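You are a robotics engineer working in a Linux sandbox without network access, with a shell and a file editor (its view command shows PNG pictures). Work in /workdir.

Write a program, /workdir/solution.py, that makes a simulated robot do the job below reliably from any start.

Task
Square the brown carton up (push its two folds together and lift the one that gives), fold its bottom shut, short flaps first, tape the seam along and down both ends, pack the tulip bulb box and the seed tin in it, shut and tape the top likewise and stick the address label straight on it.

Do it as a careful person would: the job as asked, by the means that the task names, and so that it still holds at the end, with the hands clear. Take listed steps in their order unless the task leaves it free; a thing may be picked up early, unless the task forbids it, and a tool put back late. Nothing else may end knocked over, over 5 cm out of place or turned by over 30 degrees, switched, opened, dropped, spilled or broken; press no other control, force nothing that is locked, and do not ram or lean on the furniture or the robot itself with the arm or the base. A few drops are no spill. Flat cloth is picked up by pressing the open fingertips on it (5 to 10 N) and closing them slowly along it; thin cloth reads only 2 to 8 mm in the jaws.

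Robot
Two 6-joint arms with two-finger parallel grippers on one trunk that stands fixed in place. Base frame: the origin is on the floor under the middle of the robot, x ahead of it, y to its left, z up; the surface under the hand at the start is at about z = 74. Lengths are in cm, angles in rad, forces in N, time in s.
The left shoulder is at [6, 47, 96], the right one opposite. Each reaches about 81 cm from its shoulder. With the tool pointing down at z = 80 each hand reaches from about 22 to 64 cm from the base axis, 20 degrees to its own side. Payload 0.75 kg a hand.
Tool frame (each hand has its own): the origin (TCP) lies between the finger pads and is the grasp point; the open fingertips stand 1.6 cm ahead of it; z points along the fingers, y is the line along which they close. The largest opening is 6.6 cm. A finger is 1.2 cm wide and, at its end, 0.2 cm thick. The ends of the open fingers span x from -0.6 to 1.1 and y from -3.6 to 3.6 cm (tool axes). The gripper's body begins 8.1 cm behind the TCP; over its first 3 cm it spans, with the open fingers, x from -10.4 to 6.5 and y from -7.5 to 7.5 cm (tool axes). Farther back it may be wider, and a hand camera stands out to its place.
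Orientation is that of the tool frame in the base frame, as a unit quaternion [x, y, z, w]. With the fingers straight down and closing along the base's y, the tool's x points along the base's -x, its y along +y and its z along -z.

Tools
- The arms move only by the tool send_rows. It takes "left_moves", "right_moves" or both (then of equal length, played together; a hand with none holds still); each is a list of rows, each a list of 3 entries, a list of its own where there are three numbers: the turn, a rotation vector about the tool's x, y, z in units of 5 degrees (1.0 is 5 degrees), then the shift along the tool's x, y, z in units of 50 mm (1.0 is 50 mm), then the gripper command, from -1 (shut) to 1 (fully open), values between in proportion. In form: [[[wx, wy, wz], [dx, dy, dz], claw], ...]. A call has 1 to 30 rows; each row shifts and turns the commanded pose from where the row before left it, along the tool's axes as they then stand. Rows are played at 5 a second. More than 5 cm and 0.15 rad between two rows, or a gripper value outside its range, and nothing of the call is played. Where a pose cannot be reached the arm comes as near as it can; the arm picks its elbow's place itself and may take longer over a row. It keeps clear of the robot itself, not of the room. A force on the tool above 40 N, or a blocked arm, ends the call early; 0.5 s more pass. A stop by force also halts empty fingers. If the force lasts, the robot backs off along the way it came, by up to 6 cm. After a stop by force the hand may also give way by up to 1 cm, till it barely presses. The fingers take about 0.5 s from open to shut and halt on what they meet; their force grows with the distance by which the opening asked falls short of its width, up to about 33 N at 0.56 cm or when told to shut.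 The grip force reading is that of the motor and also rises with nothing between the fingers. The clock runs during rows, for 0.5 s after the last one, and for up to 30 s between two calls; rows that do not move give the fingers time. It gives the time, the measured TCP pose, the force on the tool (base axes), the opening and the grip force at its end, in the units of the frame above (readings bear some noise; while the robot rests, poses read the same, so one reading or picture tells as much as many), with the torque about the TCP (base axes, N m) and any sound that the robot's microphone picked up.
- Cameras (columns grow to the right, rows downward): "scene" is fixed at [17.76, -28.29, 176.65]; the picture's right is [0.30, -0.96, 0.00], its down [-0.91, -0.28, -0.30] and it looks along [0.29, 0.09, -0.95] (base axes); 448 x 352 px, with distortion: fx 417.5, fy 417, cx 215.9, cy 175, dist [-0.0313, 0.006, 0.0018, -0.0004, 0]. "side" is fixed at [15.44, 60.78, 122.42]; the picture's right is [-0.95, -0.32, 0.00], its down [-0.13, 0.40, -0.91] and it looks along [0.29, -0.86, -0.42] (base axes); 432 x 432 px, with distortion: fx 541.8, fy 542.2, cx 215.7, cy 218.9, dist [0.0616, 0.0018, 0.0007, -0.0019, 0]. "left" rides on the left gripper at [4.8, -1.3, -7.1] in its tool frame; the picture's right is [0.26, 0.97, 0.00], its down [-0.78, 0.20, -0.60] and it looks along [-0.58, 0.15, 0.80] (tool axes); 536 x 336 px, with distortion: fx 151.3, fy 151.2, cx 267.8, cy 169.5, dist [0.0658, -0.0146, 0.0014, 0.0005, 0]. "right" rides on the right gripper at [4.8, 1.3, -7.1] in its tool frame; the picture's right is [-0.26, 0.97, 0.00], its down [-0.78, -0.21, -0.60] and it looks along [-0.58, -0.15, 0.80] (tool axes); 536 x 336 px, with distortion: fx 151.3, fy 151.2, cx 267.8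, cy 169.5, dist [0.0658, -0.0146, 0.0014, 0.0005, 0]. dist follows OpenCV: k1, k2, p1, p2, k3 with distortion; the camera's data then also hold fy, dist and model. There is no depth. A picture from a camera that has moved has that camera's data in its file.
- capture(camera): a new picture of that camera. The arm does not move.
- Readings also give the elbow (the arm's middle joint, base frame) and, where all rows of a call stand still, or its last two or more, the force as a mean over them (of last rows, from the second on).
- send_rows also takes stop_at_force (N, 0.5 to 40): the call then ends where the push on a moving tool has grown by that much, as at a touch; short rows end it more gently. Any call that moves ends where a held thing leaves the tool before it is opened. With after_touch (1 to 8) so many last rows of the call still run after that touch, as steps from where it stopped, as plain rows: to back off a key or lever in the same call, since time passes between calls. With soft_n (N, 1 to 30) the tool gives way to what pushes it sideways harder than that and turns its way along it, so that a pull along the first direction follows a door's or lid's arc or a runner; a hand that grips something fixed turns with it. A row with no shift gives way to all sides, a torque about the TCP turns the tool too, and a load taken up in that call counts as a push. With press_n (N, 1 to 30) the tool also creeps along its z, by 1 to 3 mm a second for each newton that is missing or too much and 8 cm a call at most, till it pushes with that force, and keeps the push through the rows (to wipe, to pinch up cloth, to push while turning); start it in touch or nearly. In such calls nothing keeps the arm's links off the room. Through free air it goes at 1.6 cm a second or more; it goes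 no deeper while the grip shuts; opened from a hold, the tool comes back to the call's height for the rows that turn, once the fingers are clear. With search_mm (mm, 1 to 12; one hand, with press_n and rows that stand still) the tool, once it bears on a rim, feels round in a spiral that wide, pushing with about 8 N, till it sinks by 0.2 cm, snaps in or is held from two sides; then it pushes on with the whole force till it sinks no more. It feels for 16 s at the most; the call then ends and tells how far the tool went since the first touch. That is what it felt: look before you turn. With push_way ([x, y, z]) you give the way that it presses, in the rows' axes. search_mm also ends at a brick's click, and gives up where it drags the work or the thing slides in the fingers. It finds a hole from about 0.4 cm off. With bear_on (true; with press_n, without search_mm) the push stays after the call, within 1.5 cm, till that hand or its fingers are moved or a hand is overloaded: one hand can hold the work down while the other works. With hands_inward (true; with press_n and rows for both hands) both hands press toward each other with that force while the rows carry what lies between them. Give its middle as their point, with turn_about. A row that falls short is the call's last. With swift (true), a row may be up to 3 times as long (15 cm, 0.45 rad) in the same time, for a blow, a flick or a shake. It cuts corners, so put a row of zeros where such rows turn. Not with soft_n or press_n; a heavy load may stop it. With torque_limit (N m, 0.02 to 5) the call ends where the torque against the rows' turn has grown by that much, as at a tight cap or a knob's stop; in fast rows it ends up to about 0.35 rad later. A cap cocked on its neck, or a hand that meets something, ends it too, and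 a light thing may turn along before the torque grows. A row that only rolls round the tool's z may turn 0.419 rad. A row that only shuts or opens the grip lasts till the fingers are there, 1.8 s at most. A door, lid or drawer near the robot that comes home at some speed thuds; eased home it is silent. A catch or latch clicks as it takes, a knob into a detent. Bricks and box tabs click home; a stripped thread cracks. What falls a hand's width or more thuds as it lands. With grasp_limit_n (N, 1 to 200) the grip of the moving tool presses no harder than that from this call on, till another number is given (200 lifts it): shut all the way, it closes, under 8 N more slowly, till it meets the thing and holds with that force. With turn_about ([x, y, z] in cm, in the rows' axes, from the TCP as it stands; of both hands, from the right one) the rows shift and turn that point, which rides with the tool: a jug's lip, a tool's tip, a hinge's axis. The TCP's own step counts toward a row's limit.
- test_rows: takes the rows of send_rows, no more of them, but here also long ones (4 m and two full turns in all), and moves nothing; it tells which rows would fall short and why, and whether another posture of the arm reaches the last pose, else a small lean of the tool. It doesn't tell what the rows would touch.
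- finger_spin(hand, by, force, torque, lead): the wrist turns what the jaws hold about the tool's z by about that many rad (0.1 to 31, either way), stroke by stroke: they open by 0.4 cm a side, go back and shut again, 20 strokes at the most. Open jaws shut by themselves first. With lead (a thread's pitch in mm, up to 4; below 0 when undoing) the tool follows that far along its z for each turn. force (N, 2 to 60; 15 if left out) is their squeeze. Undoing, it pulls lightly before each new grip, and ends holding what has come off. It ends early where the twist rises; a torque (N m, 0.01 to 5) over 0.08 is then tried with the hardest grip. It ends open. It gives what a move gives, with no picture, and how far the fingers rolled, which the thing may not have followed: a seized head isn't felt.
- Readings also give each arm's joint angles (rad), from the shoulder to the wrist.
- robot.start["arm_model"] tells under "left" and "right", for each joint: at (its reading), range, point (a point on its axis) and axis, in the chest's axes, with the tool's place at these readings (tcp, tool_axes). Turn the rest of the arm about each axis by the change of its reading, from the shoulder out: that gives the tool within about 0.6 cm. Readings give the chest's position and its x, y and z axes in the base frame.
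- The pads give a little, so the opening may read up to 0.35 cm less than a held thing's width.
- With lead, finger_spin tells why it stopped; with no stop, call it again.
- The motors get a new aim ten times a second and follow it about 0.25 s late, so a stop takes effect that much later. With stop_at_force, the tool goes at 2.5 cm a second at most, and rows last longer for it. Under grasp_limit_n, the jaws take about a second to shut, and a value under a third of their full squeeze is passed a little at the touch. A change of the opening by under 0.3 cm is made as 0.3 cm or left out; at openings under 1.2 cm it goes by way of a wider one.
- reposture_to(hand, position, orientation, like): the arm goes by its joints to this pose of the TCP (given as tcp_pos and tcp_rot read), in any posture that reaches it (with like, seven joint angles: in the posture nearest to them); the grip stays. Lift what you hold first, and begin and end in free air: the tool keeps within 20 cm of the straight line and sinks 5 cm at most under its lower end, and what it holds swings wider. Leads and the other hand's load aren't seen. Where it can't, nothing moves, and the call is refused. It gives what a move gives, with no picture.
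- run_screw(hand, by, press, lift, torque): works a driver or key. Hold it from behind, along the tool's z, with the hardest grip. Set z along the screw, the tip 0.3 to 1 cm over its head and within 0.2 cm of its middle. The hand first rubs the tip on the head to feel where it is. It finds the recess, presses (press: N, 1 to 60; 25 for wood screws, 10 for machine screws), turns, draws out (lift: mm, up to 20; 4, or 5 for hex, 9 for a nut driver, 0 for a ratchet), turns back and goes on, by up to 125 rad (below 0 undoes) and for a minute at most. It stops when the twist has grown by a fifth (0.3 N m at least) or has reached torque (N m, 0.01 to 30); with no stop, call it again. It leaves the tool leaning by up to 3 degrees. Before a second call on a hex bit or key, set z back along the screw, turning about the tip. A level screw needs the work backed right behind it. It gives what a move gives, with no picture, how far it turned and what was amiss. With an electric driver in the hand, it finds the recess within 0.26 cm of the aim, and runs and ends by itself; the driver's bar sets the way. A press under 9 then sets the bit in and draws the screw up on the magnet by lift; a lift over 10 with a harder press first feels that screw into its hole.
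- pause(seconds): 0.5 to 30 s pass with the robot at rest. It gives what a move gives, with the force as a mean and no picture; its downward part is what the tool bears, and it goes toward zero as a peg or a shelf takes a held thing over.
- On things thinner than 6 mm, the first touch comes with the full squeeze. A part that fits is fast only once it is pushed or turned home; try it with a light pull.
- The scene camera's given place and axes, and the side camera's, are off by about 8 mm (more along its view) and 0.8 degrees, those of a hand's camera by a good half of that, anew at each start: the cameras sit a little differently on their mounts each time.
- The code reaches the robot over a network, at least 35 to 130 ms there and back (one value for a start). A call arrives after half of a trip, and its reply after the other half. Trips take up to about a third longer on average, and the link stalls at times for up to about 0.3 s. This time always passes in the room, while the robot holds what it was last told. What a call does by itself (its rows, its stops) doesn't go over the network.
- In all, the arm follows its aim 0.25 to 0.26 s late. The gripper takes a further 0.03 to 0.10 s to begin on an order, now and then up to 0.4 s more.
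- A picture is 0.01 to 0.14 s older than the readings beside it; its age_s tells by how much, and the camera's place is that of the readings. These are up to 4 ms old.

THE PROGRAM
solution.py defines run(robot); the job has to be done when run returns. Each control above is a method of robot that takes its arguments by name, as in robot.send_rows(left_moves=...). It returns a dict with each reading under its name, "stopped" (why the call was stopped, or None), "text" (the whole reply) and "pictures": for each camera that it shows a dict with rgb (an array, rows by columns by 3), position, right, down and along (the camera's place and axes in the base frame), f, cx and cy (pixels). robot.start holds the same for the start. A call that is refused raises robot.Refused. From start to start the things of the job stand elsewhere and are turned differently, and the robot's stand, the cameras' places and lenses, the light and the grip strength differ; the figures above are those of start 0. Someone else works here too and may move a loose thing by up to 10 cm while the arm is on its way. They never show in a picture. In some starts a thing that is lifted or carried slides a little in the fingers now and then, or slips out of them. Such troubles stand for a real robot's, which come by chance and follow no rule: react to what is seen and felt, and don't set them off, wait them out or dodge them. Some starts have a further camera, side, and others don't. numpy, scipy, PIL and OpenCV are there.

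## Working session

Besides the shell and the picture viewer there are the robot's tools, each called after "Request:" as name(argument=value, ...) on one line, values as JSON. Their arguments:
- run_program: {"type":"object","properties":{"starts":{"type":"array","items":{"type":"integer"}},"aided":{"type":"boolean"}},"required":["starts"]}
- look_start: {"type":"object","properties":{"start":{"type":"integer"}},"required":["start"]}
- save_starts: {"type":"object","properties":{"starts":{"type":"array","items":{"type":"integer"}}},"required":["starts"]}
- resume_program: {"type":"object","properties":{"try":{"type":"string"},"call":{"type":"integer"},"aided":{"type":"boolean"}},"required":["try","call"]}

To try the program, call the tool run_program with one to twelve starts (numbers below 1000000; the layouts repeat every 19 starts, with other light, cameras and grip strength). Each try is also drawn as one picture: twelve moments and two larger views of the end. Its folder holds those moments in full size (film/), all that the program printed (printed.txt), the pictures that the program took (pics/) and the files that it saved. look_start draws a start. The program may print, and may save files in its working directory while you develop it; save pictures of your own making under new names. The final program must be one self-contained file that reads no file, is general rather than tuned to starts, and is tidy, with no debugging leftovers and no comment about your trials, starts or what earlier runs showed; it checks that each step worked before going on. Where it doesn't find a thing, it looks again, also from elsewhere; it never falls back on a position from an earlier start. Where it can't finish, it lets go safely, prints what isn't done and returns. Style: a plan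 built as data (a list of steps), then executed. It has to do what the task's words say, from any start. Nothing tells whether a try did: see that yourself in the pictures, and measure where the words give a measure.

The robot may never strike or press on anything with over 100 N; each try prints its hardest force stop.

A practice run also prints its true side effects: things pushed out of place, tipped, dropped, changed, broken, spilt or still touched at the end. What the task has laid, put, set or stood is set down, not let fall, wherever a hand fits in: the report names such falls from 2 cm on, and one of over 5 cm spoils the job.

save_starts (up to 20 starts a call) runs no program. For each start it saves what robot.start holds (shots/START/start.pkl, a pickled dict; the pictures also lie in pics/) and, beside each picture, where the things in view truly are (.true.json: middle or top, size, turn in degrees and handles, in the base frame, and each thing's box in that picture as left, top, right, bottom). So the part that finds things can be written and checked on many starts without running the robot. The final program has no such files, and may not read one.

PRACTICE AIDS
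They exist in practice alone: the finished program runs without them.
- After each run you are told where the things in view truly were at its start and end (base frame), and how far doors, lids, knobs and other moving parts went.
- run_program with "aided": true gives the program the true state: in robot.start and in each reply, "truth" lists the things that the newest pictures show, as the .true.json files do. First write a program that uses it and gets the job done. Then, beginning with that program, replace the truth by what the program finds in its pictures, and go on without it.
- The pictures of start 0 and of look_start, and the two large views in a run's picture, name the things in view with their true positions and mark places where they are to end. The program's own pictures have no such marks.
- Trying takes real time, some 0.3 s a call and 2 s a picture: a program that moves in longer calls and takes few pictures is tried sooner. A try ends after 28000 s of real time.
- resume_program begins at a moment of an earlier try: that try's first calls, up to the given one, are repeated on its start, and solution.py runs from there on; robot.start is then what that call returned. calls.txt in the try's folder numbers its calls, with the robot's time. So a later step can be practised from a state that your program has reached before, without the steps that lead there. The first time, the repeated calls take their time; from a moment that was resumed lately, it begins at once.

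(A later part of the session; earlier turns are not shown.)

```bash
cd /workdir && cat src/10_geometry.py src/20_rig.py
```

```text
"""Pack a carton with two soft arms: square it, shut and tape it, fill it, label it.

Lengths are in cm, forces in N; angles are in degrees wherever a pose is written down.
"""
import re
from collections import namedtuple
from functools import cache, cached_property
from itertools import product

import cv2
import numpy as np
from scipy import ndimage
from scipy.optimize import least_squares
from scipy.spatial import ConvexHull
from scipy.spatial.transform import Rotation

# ---------------------------------------------------------------- geometry

X, Y, Z = np.eye(3)
rad, deg, norm = np.radians, np.degrees, np.linalg.norm
HANDS = ("left", "right")
TABLE = 74.0
STAND_FRONT, STAND_TOP = 17.8, 84.2  # of the robot's own stand, with the gap that the robot keeps from it
FINGERTIP = 1.6  # how far the fingertips stand ahead of the TCP

Pose = namedtuple("Pose", "p R")


class Trouble(Exception):
    """A step did not work."""


class Stopped(Trouble):
    """The robot ended a move early."""


def expect(condition, complaint):
    if not condition:
        raise Trouble(complaint)


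def vec(*values):
    return np.array(values, float)


def unit(v):
    return np.asarray(v, float) / norm(v)


def skew(v):
    return np.cross(np.eye(3), v)


def rot(rotvec):
    return cv2.Rodrigues(np.asarray(rotvec, float))[0]


def rotvec(R):
    return Rotation.from_matrix(R).as_rotvec()


def turn(axis, degrees):
    return rot(rad(degrees) * axis)


def sin(degrees):
    return np.sin(rad(degrees))


def cos(degrees):
    return np.cos(rad(degrees))


def heading(azimuth):
    return vec(cos(azimuth), sin(azimuth), 0)


def azimuth(v):
    return deg(np.arctan2(v[1], v[0]))


def wrap(angle, period=360.0):
    return (angle + period / 2) % period - period / 2


def aim(az, pitch, roll=0.0):
    """Tool pointing along az, pitch below level; at roll 0 the jaws close level, bulky side up."""
    return turn(Z, az) @ turn(Y, 90 + pitch) @ turn(Z, roll)


def frame(z, x):
    z = unit(z)
    x = unit(x - z * (x @ z))
    return np.column_stack([x, np.cross(z, x), z])


def tip(p, R):
    """The TCP pose that puts the middle of the fingertips at p."""
    return Pose(p - FINGERTIP * R[:, 2], R)


def tip_of(pose):
    return pose.p + FINGERTIP * pose.R[:, 2]


def shifted(pose, by):
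    return Pose(pose.p + by, pose.R)


def between(a, b, s):
    return Pose(a.p + s * (b.p - a.p), a.R @ rot(s * rotvec(a.R.T @ b.R)))


def gap(a, b):
    """Distance (cm) and angle (rad) between two poses."""
    return norm(b.p - a.p), norm(rotvec(a.R.T @ b.R))


class Place:
    """A level frame: s runs along its yaw, t to the left of that, z up."""

    def __init__(self, p, yaw):
        self.p, self.yaw, self.R = vec(*p), yaw, turn(Z, yaw)

    def way(self, s=0, t=0, z=0):
        return self.R @ vec(s, t, z)

    def at(self, s=0, t=0, z=0):
        return self.p + self.way(s, t, z)

    def moved(self, s=0, t=0, z=0, yaw=0):
        return Place(self.at(s, t, z), self.yaw + yaw)

    def toward(self, other, share):
        return Place(self.p + share * (other.p - self.p), self.yaw + share * wrap(other.yaw - self.yaw))

    def local(self, points):
        return (points - self.p) @ self.R

    def world(self, points):
        return points @ self.R.T + self.p

    def pose(self, pose):
        return Pose(self.world(pose.p), self.R @ pose.R)

    def tool(self, s, t, z, az, pitch, roll=0):
        """The TCP pose with the fingertips at a point of this frame, aimed in this frame."""
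        return tip(self.at(s, t, z), aim(self.yaw + az, pitch, roll))


# ---------------------------------------------------------------- kinematics

SHOULDER = {"left": vec(6, 47, 96), "right": vec(6, -47, 96)}
JOINT_SIGN = {"left": vec(-1, 1, 1, -1, 1, -1), "right": np.ones(6)}
JOINT_LOW = vec(-3.054, -1.815, 0.35, -3.054, -1.832, -3.054)
JOINT_HIGH = vec(3.054, 1.221, 3.106, 3.054, 2.199, 3.054)
UPPER_ARM, FOREARM, HAND = vec(5.955, 0, 30), 30.0, 20.0
STIFFNESS = vec(43, 265, 227, 10.4, 37.1, 10.4)  # N m / rad
FRICTION = rad(vec(0.1, 0.75, 0.55, 0.2, 0.25, 0.2))  # how far a joint rests short of its aim
SAG = rad(vec(0, 0.9, 0.5, 0, 0, 0))


def chain(hand, q):
    """The tool's pose and each joint's point and axis."""
    p, R, joints = SHOULDER[hand], np.eye(3), []
    links = (0 * X, UPPER_ARM, FOREARM * X, 0 * X, 0 * X, HAND * X)
    for axis, angle, link in zip((Z, Y, Y, X, Y, X), q - vec(0, 0, np.pi / 2, 0, 0, 0), links):
        joints.append((p, R @ axis))
        R = R @ rot(angle * axis)
        p = p + R @ link
    return Pose(p, R @ turn(Y, 90)), joints


def forward(hand, q):
    return chain(hand, q)[0]


def jacobian(hand, q):
    pose, joints = chain(hand, q)
    return np.column_stack([np.r_[skew(axis) @ (pose.p - p), axis] for p, axis in joints])


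def postures(hand, pose):
    """Both sets of joint angles that give this pose, or nearly; none if it is well out of reach."""
    w = pose.p - HAND * pose.R[:, 2] - SHOULDER[hand]
    upper, bend, d = norm(UPPER_ARM), np.arctan2(UPPER_ARM[0], UPPER_ARM[2]), norm(w)
    if not 8 < d < upper + FOREARM + 1.5:
        return []
    d = min(d, upper + FOREARM - 1e-6)
    q0 = np.arctan2(w[1], w[0])
    q1 = np.arctan2(norm(w[:2]), w[2]) - np.arccos((upper**2 + d**2 - FOREARM**2) / (2 * upper * d)) - bend
    q2 = np.pi + bend - np.arccos((upper**2 + FOREARM**2 - d**2) / (2 * upper * FOREARM))
    M = (rot(q0 * Z) @ rot((q1 + q2 - np.pi / 2) * Y)).T @ pose.R @ turn(Y, -90)
    q3, q4, q5 = np.arctan2(M[1, 0], -M[2, 0]), np.arccos(np.clip(M[0, 0], -1, 1)), np.arctan2(M[0, 1], M[0, 2])
    flip = wrap(vec(q3, q5) + np.pi, 2 * np.pi)
    return [vec(q0, q1, q2, q3, q4, q5), vec(q0, q1, q2, flip[0], -q4, flip[1])]


def inverse(hand, pose, near):
    """The joint angles for this pose that follow on from near, or None."""
    found = [near + wrap(q - near, 2 * np.pi) for q in postures(hand, pose)]
    return min(found, key=lambda q: np.abs(q - near).sum(), default=None)


def raised(hand, q, height=106):
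    """The posture with the shoulder lifted till the hand is high above all things."""
    pose = forward(hand, q)
    lift = (height - tip_of(pose)[2]) / norm((pose.p - SHOULDER[hand])[:2])
    return q - vec(0, np.clip(lift, 0, min(0.7, q[1] - JOINT_LOW[1] - 0.1)), 0, 0, 0, 0)


def room(q):
    """How far (rad) the nearest joint limit is, or the straight wrist, where the arm loses an axis."""
    return -9.0 if q is None else min((q - JOINT_LOW).min(), (JOINT_HIGH - q).min(), abs(q[4]) - 0.1)


# ---------------------------------------------------------------- moving the arms

PARK = {"left": vec(-0.35, -0.85, 2.25, 0, 1.55, -0.35), "right": vec(-0.8, -0.75, 2.15, 0, 1.55, -0.8)}


def grip_for(width):
    return width / 3.3 - 1


class Arm:
    """One arm: what calibration found out about it, and what it was last told."""

    lever = np.zeros(3)  # where the push acts, in the tool's frame
    heft = np.zeros(3)  # weight times lever of what is held, in the tool's frame

    def __init__(self, hand, reading):
        self.hand = hand
        self.offset = np.zeros(6)  # true joint angles less their readings
        self.base = np.zeros(3)  # shift of the whole arm
        self.mount = np.zeros(6)  # shift and turn of its camera, in the camera's axes
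        self.grip = 1.0
        self.push = np.zeros(3)  # force that the tool is to exert
        self.adrift = True  # in a posture that straight moves may not get out of
        self.restart(reading)

    def restart(self, reading):
        """Take up from where the arm has come to rest."""
        self.read(reading)
        self.goal, self.sent = self.q.copy(), forward(self.hand, self.q)
        self.drag, self.trim = np.zeros(6), np.zeros(6)
        self.unsure = True  # of the pose that the robot counts its rows from

    def read(self, reading):
        self.q = np.delete(reading[self.hand + "_joint angles"], 2) * JOINT_SIGN[self.hand]
        self.force = vec(*reading[self.hand + "_ft_force"])
        self.width = reading[self.hand + "_gripper_width"]

    def true(self, q):
        return shifted(forward(self.hand, q + self.offset), self.base)

    @property
    def pose(self):
        return self.true(self.q)

    @property
    def target(self):
        return self.true(self.goal)

    @property
    def parked(self):
        return np.abs(self.goal - PARK[self.hand]).max() < 0.05

    def solve(self, pose, near):
        q = inverse(self.hand, shifted(pose, -self.base), near + self.offset)
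        return None if q is None else q - self.offset

    def leeway(self, q, path):
        """The least room to the joint limits along a path begun in posture q."""
        least = room(q)
        for a, b in zip(path, path[1:]):
            count = int(max(vec(*gap(a, b)) / (3, 0.1))) + 1
            for i in range(1, count + 1):
                before, q = q, self.solve(between(a, b, i / count), q)
                if q is None:
                    return -9.0
                least = min(least, room(q), 0.6 - np.abs(q - before).max())
        return least

    def posture(self, path):
        """The leeway and joint angles of the best posture to begin a path in."""
        options = [q - self.offset for q in postures(self.hand, shifted(path[0], -self.base))]
        rated = [(self.leeway(q, path), q) for q in options]
        return max(rated, key=lambda r: min(r[0], 0.15) - 0.01 * np.abs(r[1] - self.goal).sum(), default=(-9.0, None))

    def order(self, goal):
        """The pose to command so that the joints get to goal, given friction and the push."""
        self.drag = np.clip(self.drag + (goal - self.goal) / FRICTION.clip(rad(0.2)), -1, 1)
        self.goal = goal
        p, R = forward(self.hand, goal)
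        wrench = np.r_[self.push, skew(R @ self.lever) @ self.push + skew(R @ self.heft) @ Z]
        give = jacobian(self.hand, goal).T @ wrench / 100 / STIFFNESS
        give[0] = np.clip(give[0], *vec(-4, 4) / norm(p - SHOULDER[self.hand]))  # more would count as a blocked arm
        q = goal - SAG + FRICTION * self.drag + self.trim + give
        return forward(self.hand, np.clip(q, JOINT_LOW + 0.005, JOINT_HIGH - 0.005))

    def row(self, pose, grip):
        before = self.sent
        self.sent = pose = between(before, pose, 1 / max(1, *vec(*gap(before, pose)) / (4.95, 0.149)))
        spin, shift = rotvec(before.R.T @ pose.R), before.R.T @ (pose.p - before.p)
        return [(spin / rad(5)).tolist(), (shift / 5).tolist(), float(np.clip(grip, -1, 1))]


class Rig:
    """Moves both arms through true poses."""

    def __init__(self, robot):
        self.robot = robot
        self.arms = {hand: Arm(hand, robot.start) for hand in HANDS}
        self.left, self.right = self.arms.values()
        self.heard, self.moves = "", 0

    def note(self, reading, hands):
        """Take in a reply. A stop makes the measured pose the commanded one, also for a resting hand."""
        self.moves += 1
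        self.heard += " ".join(re.findall(r"heard: (.*)", reading["text"])) + " "
        resting = {hand: forward(hand, arm.q) for hand, arm in self.arms.items() if hand not in hands}
        for arm in self.arms.values():
            arm.read(reading)
        if reading["stopped"]:
            for hand in hands:
                self.arms[hand].restart(reading)
            for hand, pose in resting.items():
                self.arms[hand].sent, self.arms[hand].unsure = pose, True
                self.stay(hand)
            raise Stopped(reading["stopped"])

    def send(self, orders, **options):
        """Command equally long lists of (pose, grip); take up again after a row that fell a little short."""
        done, count, misses = 0, min(map(len, orders.values())), 0
        while done < count:
            batch = {hand: orders[hand][done:done + 30] for hand in orders}
            moves = {hand + "_moves": [self.arms[hand].row(*order) for order in batch[hand]] for hand in batch}
            reading = self.robot.send_rows(**moves, **options)
            self.note(reading, batch)
            short = re.findall(r"(left|right) hand out of reach.*?row (\d+)", reading["text"])
            played = min([int(row) for _, row in short] + [30, count - done])
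            for hand in batch if short else ():
                self.arms[hand].sent = batch[hand][played - 1][0]
            for hand, _ in short:
                self.arms[hand].sent, self.arms[hand].adrift = forward(hand, self.arms[hand].q), True
            done, misses = done + played, misses + bool(short)
            if misses > 4 or any(gap(self.arms[hand].sent, batch[hand][played - 1][0])[0] > 4 for hand, _ in short):
                for arm in map(self.arms.get, batch):
                    arm.goal = arm.q.copy()
                raise Stopped(f"the {short[0][0]} hand fell short")

    def play(self, tracks, hold=0, push=None, grip=None, **options):
        """Play equally long lists of joint angles, changing over to the given pushes and grips on the way."""
        arms = [self.arms[hand] for hand in tracks]
        orders, count = {arm.hand: [(arm.sent, arm.grip)] for arm in arms}, len(tracks[arms[0].hand])
        for i in range(count):
            for arm in arms:
                arm.push = arm.push + ((push or {}).get(arm.hand, arm.push) - arm.push) / (count - i)
                arm.grip = arm.grip + ((grip or {}).get(arm.hand, arm.grip) - arm.grip) / (count - i)
            stride = max(np.abs(tracks[arm.hand][i] - arm.goal).max() for arm in arms)
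            legs = [(orders[arm.hand][-1][0], arm.order(tracks[arm.hand][i])) for arm in arms]
            parts = int(max(stride / 0.25, *[max(vec(*gap(*leg)) / (4.9, 0.147)) for leg in legs])) + 1
            for arm, leg in zip(arms, legs):
                orders[arm.hand] += [(between(*leg, (k + 1) / parts), arm.grip) for k in range(parts)]
        self.send({hand: rows[1:] + rows[-1:] * hold for hand, rows in orders.items()}, **options)

    def move(self, step=3.0, swing=0.11, left=None, right=None, **options):
        """Go straight through a pose or list of poses, by step cm and swing rad a row at most."""
        paths = {hand: [self.arms[hand].target] + ([path] if isinstance(path, Pose) else list(path))
                 for hand, path in zip(HANDS, (left, right)) if path is not None}
        tracks = {hand: [self.arms[hand].goal] for hand in paths}
        for i in range(min(map(len, paths.values())) - 1):
            count = int(max(max(vec(*gap(*path[i:i + 2])) / (step, swing)) for path in paths.values()) + 0.999)
            for hand, path in paths.items():
                for k in range(max(count, 1)):
                    q = self.arms[hand].solve(between(*path[i:i + 2], (k + 1) / max(count, 1)), tracks[hand][-1])
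                    if room(q) < -0.16:
                        raise Trouble(f"the {hand} hand cannot reach {path[i + 1].p.round()}")
                    tracks[hand].append(q)
        self.play({hand: track[1:] for hand, track in tracks.items()}, **options)

    def swing(self, **goals):
        """Go by the joints to these angles."""
        tracks = {}
        for hand, q in goals.items():
            arm = self.arms[hand]
            arm.trim = np.zeros(6)
            if arm.adrift or q[4] * arm.goal[4] < 0:
                self.reposture(arm, q)
            else:
                tracks[hand] = (arm.goal, q)
        if tracks:
            count = 1
            for hand, (a, b) in tracks.items():
                way = [forward(hand, q) for q in np.linspace(a, b, 9)]
                need = [8 * max(vec(*gap(*leg)) / (4.4, 0.135)) for leg in zip(way, way[1:])]
                count = max(count, int(max(*need, np.abs(b - a).max() / 0.2)) + 1)
            self.play({hand: np.linspace(a, b, count + 1)[1:] for hand, (a, b) in tracks.items()})

    def reposture(self, arm, q):
        arm.sent = arm.order(q)
        for _ in range(3):
            try:
                reading = self.robot.reposture_to(
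                    hand=arm.hand, position=arm.sent.p.tolist(),
                    orientation=Rotation.from_matrix(arm.sent.R).as_quat().tolist(),
                    like=np.insert(q * JOINT_SIGN[arm.hand], 2, 0).tolist())
            except self.robot.Refused:
                continue
            arm.adrift = arm.unsure = False
            return self.note(reading, [arm.hand])
        arm.restart(self.robot.pause(seconds=0.5))
        raise Trouble(f"the {arm.hand} arm cannot change its posture")

    def fly(self, **paths):
        """Go by the joints to the first pose of each path, in a posture that can follow the rest."""
        goals = {}
        for hand, path in paths.items():
            path = [path] if isinstance(path, Pose) else list(path)
            leeway, goals[hand] = self.arms[hand].posture(path)
            if leeway < -0.16:
                raise Trouble(f"the {hand} hand cannot work at {path[0].p.round()}")
        self.vault(**goals)

    def vault(self, **goals):
        """Go to these joint angles by way of a safe height."""
        for stage in ({hand: raised(hand, self.arms[hand].goal) for hand in goals},
                      {hand: raised(hand, q) for hand, q in goals.items()}, goals):
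            self.swing(**{hand: q for hand, q in stage.items() if np.abs(q - self.arms[hand].goal).max() > 0.03})

    def park(self, *hands):
        self.vault(**{hand: PARK[hand] for hand in hands or HANDS})
        for hand in hands or HANDS:
            if self.arms[hand].unsure:
                self.reposture(self.arms[hand], PARK[hand])

    def touch(self, hand, goal, force=5):
        """Feel the way toward goal; tell whether the tool met something."""
        try:
            self.move(step=0.25, stop_at_force=force, **{hand: goal})
        except Stopped:
            return True
        return False

    def stay(self, *hands, rows=1, **options):
        self.play({hand: [self.arms[hand].goal] * rows for hand in hands}, **options)

    def press(self, rows=2, **pushes):
        self.stay(*pushes, rows=rows, push=pushes)

    def jaws(self, rows=3, limit=None, **grips):
        for hand, grip in grips.items():
            self.arms[hand].grip = grip
        self.stay(*grips, rows=rows, **({} if limit is None else {"grasp_limit_n": limit}))

    def settle(self, *hands, within=0.15, tries=3):
        """In free air, take out what friction has left of the last move."""
        for _ in range(tries):
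            off = [hand for hand in hands if gap(self.arms[hand].pose, self.arms[hand].target)[0] > within]
            if not off:
                return
            for arm in map(self.arms.get, off):
                error = arm.goal - arm.q
                way = np.where(np.abs(error) > rad(0.08), np.sign(error), 0)
                arm.drag = np.where(way != 0, way, arm.drag)
                arm.trim = np.clip(arm.trim + 0.8 * error * np.abs(way), -rad(1.5), rad(1.5))
            self.stay(*off, rows=2)
```

```bash
cd /workdir && cat src/45_job.py src/55_square.py src/85_steps.py
```

```text
# ---------------------------------------------------------------- finding the things

LOOKOUT = {"left": tip(vec(24, 14, 108), aim(-25, 78)), "right": tip(vec(26, -38, 108), aim(0, 78))}
ALL_ROUND = range(-180, 180, 10)
OPEN, CREASED, SHUT = (0, 0, 0, 0), (0, 0, 53, 53), (90, 90, 90, 90)  # angles of an end's flaps
HELD = 38, 0, 0.2, 0.5, 0, 0  # how the gun mostly hangs in the pinch


def held_pose(angle, along, across, up, roll, yaw):
    """The gun in the tool's frame, swung by angle from the fingers' line."""
    R = turn(Y, angle - 90) @ rot(rad(vec(roll, 0, yaw)))
    return Pose(R @ vec(along, across, up), R)


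class Job:
    """The robot and what is known of the things on its table."""

    def __init__(self, robot):
        self.rig = Rig(robot)
        self.eyes = Eyes(self.rig)
        self.attempt = 0  # of the step at hand
        self.table = self.leaflet = self.label = self.gun = None
        self.flat, self.angle = None, 0  # the lying carton's left fold, and how far it is raised
        self.box = None  # the middle of the standing carton's upper creases
        self.held = None  # the gun in the right hand
        self.holding = False  # whether the left hand holds the flaps down
        self.items = {}
        self.places = {}  # where the carton is to be for each stage, and where the gun belongs
        self.label_grip = None  # azimuth and pitch of the fingers that hold the label

    def views(self, lookouts=HANDS):
        """The scene camera's picture, then those of the hands, raised over the table."""
        yield self.eyes.look()
        for hand in lookouts:
            self.rig.fly(**{hand: LOOKOUT[hand]})
            self.rig.stay(hand, rows=2)
            picture = self.eyes.look(hand)
            self.rig.park(hand)
            yield picture

    def find(self, name, seek, needed, lookouts=HANDS):
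        for picture in self.views(lookouts):
            place, extras, match = seek(picture)
            self.report(name, place, extras, match, picture)
            if match >= needed:
                return place, extras
        raise Trouble(f"the {name} is not to be seen")

    def fixtures(self, with_gun=True):
        return [STAND, *self.leaflet, *feeder_blocks(self.label), *(gun_blocks(self.gun) if with_gun else ())]

    def find_table(self):
        """The table's outline, and the leaflet that leans at its back."""
        picture, grid = self.eyes.look(), floor_grid()
        wood = morph(morph(is_green(picture.sample(picture.log, grid)), cv2.MORPH_CLOSE, 3), cv2.MORPH_OPEN, 7)
        if wood.sum() * CELL**2 < 1500:
            raise Trouble("the table is not to be seen")
        self.table = ConvexHull(grid[wood, :2]).equations
        pale = (picture.sample(picture.shades["pale"], grid) > 0) & (self.inland(grid) > 0)
        for block in feeder_blocks(self.label):
            pale &= block.distance(grid, level=True) > 5
        sheet, self.leaflet = largest(morph(pale, cv2.MORPH_CLOSE, 3)), []
        if sheet.sum() * CELL**2 > 130:
            middle, (s, t), yaw = cv2.minAreaRect(grid[sheet, :2].astype(np.float32))
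            self.leaflet = [Block(Place(vec(*middle, TABLE) + 0.5 * z * X, yaw), both_ways(s / 2), both_ways(t / 2), (0, z + 4))
                            for z in (0, 4, 8, 12)]

    def inland(self, points):
        """How far within the table's outline points lie."""
        return -(points[..., :2] @ self.table[:, :2].T + self.table[:, 2]).max(-1)

    def find_label(self):
        self.label, _ = self.find("label", lambda picture: locate(
            [picture], label_shape, search(picture, feeder_shape(), LABEL_LEVEL, ALL_ROUND)), 0.65)

    def find_gun(self):
        self.gun, _ = self.find("tape gun", lambda picture: locate(
            [picture], gun_shape, search(picture, gun_shape()[:2], GUN_LEVEL, ALL_ROUND)), 0.55, ["right"])

    def seek_item(self, picture, item):
        near = [(block, 7) for block in self.leaflet] + [(block, 1) for block in feeder_blocks(self.label)]
        near += [(item_block(TULIPS, self.items[TULIPS]), 1)] if item == TIN else []

        def barred(points):
            return np.any([self.inland(points) < -1, *[block.distance(points, level=True) < by for block, by in near]], 0)

        guesses = [search(picture, item_shape(item), TABLE, range(0, 180, 10) if item.oblong else [0], barred)]
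        guesses += [self.items[item]] if item in self.items else []
        return max((locate([picture], lambda: item_shape(item), guess) for guess in guesses), key=lambda found: found[2])

    def find_item(self, item):
        self.items[item], _ = self.find(item.name, lambda picture: self.seek_item(picture, item), 0.7)
        return self.items[item]

    def confirm_item(self, item):
        """Make sure, from the left hand just over it, that an item is still where it was seen."""
        picture, place = self.eyes.look("left"), self.items[item]
        seen, _, match = locate([picture], lambda: item_shape(item), place)
        self.report(item.name, seen, (), match, picture)
        if match < 0.3 or norm(seen.p - place.p) > 0.9 or item.oblong and abs(seen.yaw - place.yaw) > 8:
            raise Trouble(f"the {item.name} has been moved")

    def find_lying_carton(self):
        """From one side, raised walls can look like a shifted carton; so a fit near what is expected counts for more."""
        angles = (2,) if self.angle < 8 else (2, 15, 23, 33, 48, 68, 87, 105)

        def merit(found):
            place, (angle,), match = found
            return match - (min(0.03 * norm(place.p - self.flat.p) + 0.003 * abs(angle - self.angle), 0.15) if self.flat else 0)

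        def seek(picture):
            return max((locate([picture], tube_shape, search(picture, tube_shape(angle), TABLE, range(-135, -39, 5)),
                               [angle], (3, 3, 10, min(angle / 2, 6))) for angle in angles), key=merit)

        self.flat, (self.angle,) = self.find("lying carton", seek, 0.6)

    def find_box(self, near, flaps, lookouts=HANDS):
        """Look for the standing carton near a place, then all over; give its shear."""
        level, shut = near.p[2], flaps == SHUT
        spread = 2, 2, 8, 4 if flaps == OPEN and level == ON_FLAPS else 1, *[0.1 if shut else 3] * 4, 0.4, 0.4
        top = [("card", cuboid(both_ways(LONG), both_ways(WIDE), 0))]

        def seek(picture):
            guesses = near, search(picture, top, level, near.yaw + np.arange(-60, 61, 10))
            return max((locate([picture], lambda *x: box_shape(level, *x), guess, (0, *flaps, 0, 0), spread)
                        for guess in guesses), key=lambda found: found[2])

        self.box, extras = self.find("standing carton", seek, 0.45 if shut else 0.28, lookouts)
        self.flaps = flaps
        return extras[0]

    def find_gun_in_hand(self):
        """See how far the gun has swung in the pinch, from above and from between the left fingers."""
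        tool, pictures = self.rig.right.pose, [self.eyes.look(), self.eyes.look("left")]
        shape = gun_shape() + [("card", cuboid((21, 24.3), (-2.2, -2), (-2.4, 2.4)))]

        def model(x):
            held = held_pose(*x)
            return [(shade, (corners @ held.R.T + held.p) @ tool.R.T + tool.p) for shade, corners in shape]

        x, match = max((fit(pictures, model, vec(angle, *HELD[1:]), (8, 0.5, 0.2, 0.3, 1.5, 1.5))
                        for angle in range(20, 70, 8)), key=lambda found: found[1])
        self.report("held", None, x, match, pictures[0])
        if match < 0.12:
            raise Trouble("the tape gun is not to be seen in the hand")
        self.hold_gun(held_pose(*x))

    def hold_gun(self, held):
        self.held = held
        self.rig.right.lever, self.rig.right.heft = held.p + held.R @ ROLLER, held.R @ GUN_HEFT


# ---------------------------------------------------------------- squaring the carton and standing it up
# The lying carton's frame has its origin on the table at the left fold, and s toward the right fold.

def on_flat(flat, z):
    return flat.tool(FLAT / 2, 0, z, 180, 90, 90)


def at_left_fold(flat, s, z, pitch=66):
    return flat.tool(s, 0, z, 0, pitch, -90)


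def at_right_fold(flat, s, z, pitch=92):
    return flat.tool(FLAT + s + 0.2 + 0.015 * (pitch - 80), 0, z, 180, pitch, 90)


def behind_left_fold(flat, s, z=0, angle=0):
    """The open left hand as a stop: on the table while the wall is a wedge, flatter once the wall is steep."""
    steep = np.interp(angle, (55, 85), (0, 1))
    return flat.tool(s, 0, z + 0.6 + 1.1 * steep, 0, 38 - 7 * steep)


def span_at(angle):
    """The right jaws open along with the fold, or it wedges between the fingertips."""
    return np.interp(angle, (55, 100, 125), (4.9, 6.2, 6.6))


def astride_fold(flat, angle, sink=0.8):
    """The open right hand, with one finger on the top wall and the other outside the raised right fold."""
    depth = np.interp(angle, (40, 65), (2.2, 1.5))
    pitch = deg(np.arccos(depth / span_at(angle)))
    back = span_at(angle) / 2 * sin(pitch) + depth / np.tan(rad(max(angle, pitch)))
    s, z = 2 * (LONG + WIDE * cos(angle)) + 0.15, CARD + 2 * WIDE * sin(angle)
    return flat.tool(s - back, 0, z - sink - depth / 2, 180, pitch, 90)


def slide_carton(job, goal):
    """Press on the flat carton and take it along, circling a little where it has to turn much."""
    rig, start = job.rig, job.flat
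    ends = [place.moved(FLAT / 2) for place in (start, goal)]
    laps = int(max(0, abs(wrap(goal.yaw - start.yaw)) / 2 - norm(ends[1].p - ends[0].p)) / 7 + 0.8)
    path = []
    for share in np.linspace(0, 1, 8 * laps + 2):
        middle, round_about = ends[0].toward(ends[1], share), 1.2 * (heading(360 * laps * share) - X)
        twist = 0.6 * wrap(middle.yaw - start.yaw)  # the fingertips slip round by some of their turn
        path.append(on_flat(Place(middle.p + round_about, middle.yaw + twist).moved(-FLAT / 2), 0.7))
    rig.right.grip = 1
    rig.fly(right=[on_flat(start, 12), *path])
    rig.move(right=on_flat(start, 2.5))
    rig.settle("right")
    rig.move(right=path[0], step=0.6)
    rig.press(right=-8 * Z)
    rig.move(right=path, step=0.7, swing=0.04, hold=2)
    for _ in range(2):
        lag = (path[-1].p - rig.right.pose.p) * (1, 1, 0)
        rig.move(right=shifted(rig.right.target, lag), step=0.7, hold=1)
    rig.move(right=path[-1])
    rig.press(right=0 * Z)
    rig.move(right=shifted(path[-1], 11 * Z))
    rig.park()
    job.flat = goal


def crack_carton(job, left_pitch, right_pitches, force):
    """Push the two folds together, and lift the right one as it gives."""
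    rig, flat = job.rig, job.flat
    along = flat.way(1)

    def rising(angle, off=0):
        return flat.tool(2 * (LONG + WIDE * cos(angle)) + 0.45 + off, 0, 2 * WIDE * sin(angle) - 0.6, 180, 88, 90)

    job.angle = 22
    rig.left.grip = rig.right.grip = -1
    rig.fly(left=[at_left_fold(flat, *stage) for stage in ((-2, 10, 62), (-1, 0, left_pitch), (-1, 0, 58))],
            right=[at_right_fold(flat, 1, 12), at_right_fold(flat, 1, 0), rising(70)])
    rig.move(left=at_left_fold(flat, -1, 3, left_pitch), right=at_right_fold(flat, 1, 3))
    rig.settle(*HANDS)
    rig.move(left=at_left_fold(flat, -1, 1.2, left_pitch), right=at_right_fold(flat, 1, 1.2), step=0.4)
    rig.touch("left", at_left_fold(flat, -1, -1.5, left_pitch), 7)
    rig.press(left=-7 * Z)
    rig.touch("right", at_right_fold(flat, 1, -1.5), 7)
    (s, _, left_z), (_, _, right_z) = flat.local(tip_of(rig.left.target)), flat.local(tip_of(rig.right.pose))
    job.trace("floor", left_z, right_z)
    flat = flat.moved(s + 0.3)
    rig.move(right=at_right_fold(flat, -0.3, right_z + 0.1, right_pitches[0]), step=0.3)
    rig.press(rows=6, left=0.85 * force * along - 7 * Z, right=-force * along)
    job.trace("hands")
    rig.move(right=at_right_fold(flat, -0.3, 1.8, right_pitches[0]), step=0.4)
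    rig.move(right=[at_right_fold(flat, -0.3, 1.8, pitch) for pitch in right_pitches[1:]], swing=0.02, hold=2)
    job.trace("hands")
    for angles, push in ((range(15, 36, 5), 6), (range(40, 71, 5), 3)):
        rig.move(left=[at_left_fold(flat, -0.3, left_z, np.interp(a, (35, 65), (left_pitch, 58))) for a in angles],
                 right=[rising(a) for a in angles], step=1, push={"left": 0.8 * push * along - 5 * Z, "right": -push * along})
        job.trace("hands")
    rig.move(right=[rising(55), rising(40), rising(35, 3), shifted(rising(35, 3), 8 * Z)], step=1.5, push={"right": 0 * Z})
    rig.press(left=0 * Z)
    rig.move(left=[at_left_fold(flat, -1.8, 1, 58), at_left_fold(flat, -2.5, 10, 60)], step=1.5)
    rig.park()


def overbend_carton(job, shift):
    """Raise the walls, take the carton right by shift, and lean it well past square, so that it springs back to square."""
    rig, flat, first = job.rig, job.flat, min(job.angle, 95)
    along, moved = flat.way(1), flat.moved(shift)
    near = shifted(astride_fold(flat, first, 0), 2.2 * along)
    rig.left.grip, rig.right.grip = 1, grip_for(span_at(first))
    rig.fly(left=[behind_left_fold(flat, -3, 7, 90), behind_left_fold(flat, -2, 0, first), behind_left_fold(moved, 0, 0, 100)],
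            right=[shifted(near, 8 * Z), near, astride_fold(flat, 100), astride_fold(moved, 135)])
    rig.move(left=behind_left_fold(flat, -1.8, 1.5, first), right=shifted(near, 1.5 * Z))
    rig.move(left=behind_left_fold(flat, -0.9, 1, first), right=near, step=0.5)
    rig.settle(*HANDS, within=0.2)
    if first < 55:
        rig.touch("left", behind_left_fold(flat, -0.9, -0.8, first), 7)
    low = np.clip(rig.left.target.p[2] - behind_left_fold(flat, 0, 0, first).p[2], -0.4, 0.5)
    rig.move(left=behind_left_fold(flat, -0.6, low, first), right=astride_fold(flat, first + 1, 0), step=0.5,
             push={"left": -4 * (first < 55) * Z})
    job.trace("tube")
    for last, push, down in ((55, 2, 4), (100, 1.5, 0)):
        angles = np.arange(last, first, -5)[::-1]
        if len(angles):
            rig.move(left=[behind_left_fold(flat, -0.4 - 0.005 * a, low * (a < 85), a) for a in angles],
                     right=[astride_fold(flat, a) for a in angles], step=1, grip={"right": grip_for(span_at(last))},
                     push={"left": 0.8 * push * along - down * Z, "right": -push * along})
            first = last
            job.trace("tube")
    if shift:
        rig.move(left=behind_left_fold(moved, -0.9, 0.3, 100), right=astride_fold(moved, 100), step=1, push={"left": 1.5 * along})
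    rig.press(right=-2 * along - 6 * Z)
    rig.move(left=[behind_left_fold(moved, s, z, 100) for s, z in ((-5, 2.5), (-8, 10), (-12, 19))], step=2, push={"left": 0 * Z})
    rig.move(right=[astride_fold(moved, a) for a in (105, 110, 115, 120, 125)], step=1, grip={"right": 1})
    rig.touch("right", astride_fold(moved, 136), 9)
    rig.stay("right", rows=12)
    job.trace("tube")
    rig.move(right=[astride_fold(moved, a, 0.5) for a in range(125, 99, -5)], step=1, push={"right": 0 * Z})
    rig.move(right=shifted(rig.right.target, -8 * rig.right.target.R[:, 2]))
    rig.park()
    job.flat, job.angle = moved, 85


def to_near_flap(top, pitch, swivel):
    """The way of the right hand onto the near flap of the lying carton's top wall."""
    def hand(depth, extra):
        R = aim(top.yaw + 90, pitch + extra, -90) @ turn(Y, swivel)
        return tip(top.at(0, -HIGH - 1.3) - depth * R[:, 2], R)

    return [shifted(hand(9, 10), 7 * Z), shifted(hand(8.5, 5), -1.3 * Z), shifted(hand(4, 2), -0.5 * Z), hand(0, 0)]


def top_wall(flat, angle):
    return flat.moved(LONG + 2 * WIDE * cos(angle), 0, CARD / 2 + 2 * WIDE * sin(angle))


def standing_up(top, goal, pitch, swivel):
    """The way of the pinched flap from the lying carton to the one that stands on its top flaps."""
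    def hand(place, z, pitch):
        return tip(place.at(z=z), aim(place.yaw + 90, pitch, -90) @ turn(Y, swivel))

    start, end = top.moved(t=-HIGH - 1.3), goal.moved(t=WIDE, z=1.3)
    return [hand(start, 11, pitch), hand(start.toward(end, 0.4), 15, 42), hand(end.moved(t=-3), 10, 72),
            hand(end, 3.5, 87), hand(end, -0.3, 87), hand(end, 8, 80)]


def stand_carton(job, goal, pitch, swivel):
    """Pinch a bottom flap, let the carton hang from it, and set it down on its top flaps."""
    rig, top = job.rig, top_wall(job.flat, job.angle)
    approach, way = to_near_flap(top, pitch, swivel), standing_up(top, goal, pitch, swivel)
    rig.right.grip = 1
    rig.fly(right=approach + way)
    rig.move(right=approach[1])
    rig.settle("right")
    rig.move(right=approach[2:], step=1.5)
    for limit in (15, 200):
        if rig.right.width > 0.8:
            rig.jaws(rows=6, limit=limit, right=-1)
    job.trace("hands")
    rig.move(right=way[:4], push={"right": 0.9 * Z})
    rig.settle("right")
    rig.move(right=way[4], step=0.7, hold=1, push={"right": 0 * Z})
    job.trace("hands")
    rig.jaws(right=0)
    rig.move(right=way[5])
    rig.park()
    job.box = goal


# ---------------------------------------------------------------- the steps and their checks

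def calibrate(job):
    job.rig.park()
    views = job.eyes.survey("left") + job.eyes.survey("right")
    expect(len(views) > 5, "the hand cameras did not make out the table")
    misfit = job.eyes.calibrate(views)
    job.trace("misfit", misfit)
    for hand in HANDS:
        expect(sum(view[0] == hand and m < 60 for view, m in zip(views, misfit)) > 3, f"the {hand} views disagree")


def take_stock(job):
    job.find_label()
    job.find_table()
    job.find_gun()
    job.find_lying_carton()
    for item in (TULIPS, TIN):
        job.find_item(item)
    job.places = {"gun": job.gun, "flat": lying_place(job),
                  "bottom": standing_place(job, ON_FLAPS, standing_needs(ON_FLAPS), 67.5, 12),
                  "packing": standing_place(job, ON_BOTTOM, standing_needs(ON_BOTTOM)[:1], 59, 24),
                  "top": standing_place(job, ON_BOTTOM, standing_needs(ON_BOTTOM), 66.5, 12)}
    job.trace("places")


def clear_way(job, item):
    room = working_room(job)
    if item_strain(job, item, job.find_item(item), room) > 0.1:
        move_item(job, item, waiting_place(job, item, room))
        expect(item_strain(job, item, job.find_item(item), room) < 1, f"the {item.name} is still in the way")


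def place_carton(job):
    def off():
        return max(norm(job.flat.at(s) - goal.at(s)) for s in (0, FLAT))

    def good():
        return off() < 1.5 or off() < 4 and lying_strain(job, job.flat) < lying_strain(job, goal) + 1 + 2 * job.attempt

    goal = job.places["flat"]
    job.find_lying_carton()
    if not good():
        slide_carton(job, goal)
        job.find_lying_carton()
        expect(good(), "the flat carton did not come along")


def open_carton(job):
    job.find_lying_carton()
    if job.angle < 12:
        place_carton(job)
        crack_carton(job, 66, (92, 88), 13 + 2 * job.attempt)
        job.find_lying_carton()
    expect(job.angle >= 12, "the fold did not give")


def square_carton(job):
    job.find_lying_carton()
    overbend_carton(job, best_shift(job, job.flat, lying_needs()[-1], pinch_needs(85))[1])
    job.find_lying_carton()
    expect(72 < job.angle < 105, "the carton is not square")


def raise_carton(job):
    job.find_lying_carton()
    goal, top = job.places["bottom"], top_wall(job.flat, job.angle)

    def dislike(way):
        leeway = job.rig.right.posture(to_near_flap(top, *way) + standing_up(top, goal, *way))[0]
        return needs[way].strain(job, job.flat) + way[0] / 10 + abs(way[1]) / 50 + shortfall(20 * (leeway - 0.1))

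    needs = pinch_needs(job.angle)
    job.trace("pinch", min(needs, key=dislike))
    stand_carton(job, goal, *min(needs, key=dislike))
    job.find_box(job.box, OPEN)


def fold_short_flaps(job):
    job.find_box(job.box, OPEN)
    crease_short_flaps(job)
    job.rig.park()
    job.find_box(job.box, CREASED)


def fold_long_flaps(job):
    pin_short_flaps(job)
    job.trace("box")
    fold_far_flap(job)
    job.trace("box")
    fold_near_flap(job)
    job.trace("box")
    hand_over_flaps(job)
    job.holding = True
    job.rig.park("right")
    job.find_box(job.box, SHUT, lookouts=())


def fetch_gun(job):
    job.find_box(job.box, SHUT, lookouts=())
    job.find_gun()
    take_gun(job)


def tape_seam(job):
    rig, strip = job.rig, Strip(job)
    strip.start()
    strip.run_along()
    strip.finish()
    rig.move(left=[shifted(rig.left.target, by) for by in (3 * Z, job.box.way(-10, 8, 14))], push={"left": 0 * Z})
    job.holding = False
    rig.park("left")


def put_gun_back(job):
    return_gun(job)
    job.find_gun()
    home = job.places["gun"]
    expect(norm(job.gun.at(9) - home.at(9)) < 4.5 and abs(wrap(job.gun.yaw - home.yaw)) < 25, "the tape gun is out of place")
    job.find_box(job.box, SHUT)
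    tape_at_ends(job)


def turn_carton(job):
    turn_over(job)
    job.find_box(job.box, OPEN)


def pack_item(job, item):
    job.find_box(job.box, OPEN)
    job.find_item(item)
    pack(job, item)


def bring_carton(job, goal):
    shift_carton(job, goal)
    job.find_box(goal, job.flaps)
    expect(norm(goal.p - job.box.p) < 2 and abs(goal.yaw - job.box.yaw) < 6, "the carton did not come along")


def place_for_closing(job):
    job.find_box(job.box, OPEN)
    bring_carton(job, job.places["top"])


def clear_feeder(job):
    job.find_label()
    goal = labelling_place(job)
    job.trace("az", goal.p - job.box.p)
    if norm(goal.p - job.box.p) > 0:
        bring_carton(job, goal)


def label_carton(job):
    job.find_label()
    grips = label_grips(job)
    take_label(job, *min(grips, key=lambda grip: label_strain(job.box, *grips[grip])))
    job.trace("az", job.label_grip)
    stick_label(job)


Step = namedtuple("Step", "what action details tries back", defaults=((), 1, 0))  # back: steps to repeat before a new try

PLAN = [
    Step("calibrate the arms", calibrate, tries=2),
    Step("find the things", take_stock, tries=2),
    Step("stand the tulip bulb box out of the way", clear_way, (TULIPS,), 4),
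    Step("stand the seed tin out of the way", clear_way, (TIN,), 4),
    Step("slide the flat carton to where there is room", place_carton, tries=3),
    Step("push the folds together and lift one", open_carton, tries=4),
    Step("square the carton up", square_carton, tries=2),
    Step("stand the carton bottom up", raise_carton),
    Step("fold the bottom's short flaps", fold_short_flaps),
    Step("fold the bottom's long flaps", fold_long_flaps, tries=3, back=1),
    Step("take the tape gun", fetch_gun, tries=4),
    Step("tape the bottom", tape_seam, tries=2, back=1),
    Step("put the tape gun back", put_gun_back),
    Step("turn the carton over", turn_carton),
    Step("pack the tulip bulb box", pack_item, (TULIPS,), 3),
    Step("pack the seed tin", pack_item, (TIN,), 3),
    Step("slide the carton to where both arms reach it", place_for_closing, tries=3),
    Step("fold the top's short flaps", fold_short_flaps),
    Step("fold the top's long flaps", fold_long_flaps, tries=3, back=1),
    Step("take the tape gun again", fetch_gun, tries=4),
    Step("tape the top", tape_seam, tries=2, back=1),
    Step("put the tape gun back again", put_gun_back),
    Step("make room at the label feeder", clear_feeder, tries=2),
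    Step("stick the label on", label_carton),
]


def let_go(job, hands):
    """Stop pushing, lay the gun down, open the fingers and take the hands clear; tell whether that worked."""
    rig = job.rig
    for _ in range(3):
        try:
            if job.held and rig.right.width > 1.5:
                return_gun(job)
            job.held, rig.right.lever, rig.right.heft = None, np.zeros(3), np.zeros(3)
            rig.stay(*hands, rows=3, push=dict.fromkeys(hands, 0 * Z), grip=dict.fromkeys(hands, 1))
            rig.park(*hands)
            return True
        except Trouble as trouble:
            print(f"Trouble with letting go: {trouble}")
    return False


def carry_out(job, plan, done=0):
    """Work through the plan; give the number of steps done."""
    failures = [0] * len(plan)
    while done < len(plan):
        step, job.attempt = plan[done], failures[done]
        job.trace("step", done)
        try:
            step.action(job, *step.details)
            done += 1
        except Trouble as trouble:
            print(f"Trouble with '{step.what}': {trouble}")
            failures[done] += 1
            if not let_go(job, HANDS[job.holding:]) or failures[done] == step.tries:
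                let_go(job, HANDS)
                break
            done -= step.back
    return done


def run(robot):
    done = carry_out(Job(robot), PLAN)
    if done < len(PLAN):
        print("Not done:", "; ".join(step.what for step in PLAN[done:]))
    else:
        print("The carton is packed, taped and labelled.")
```

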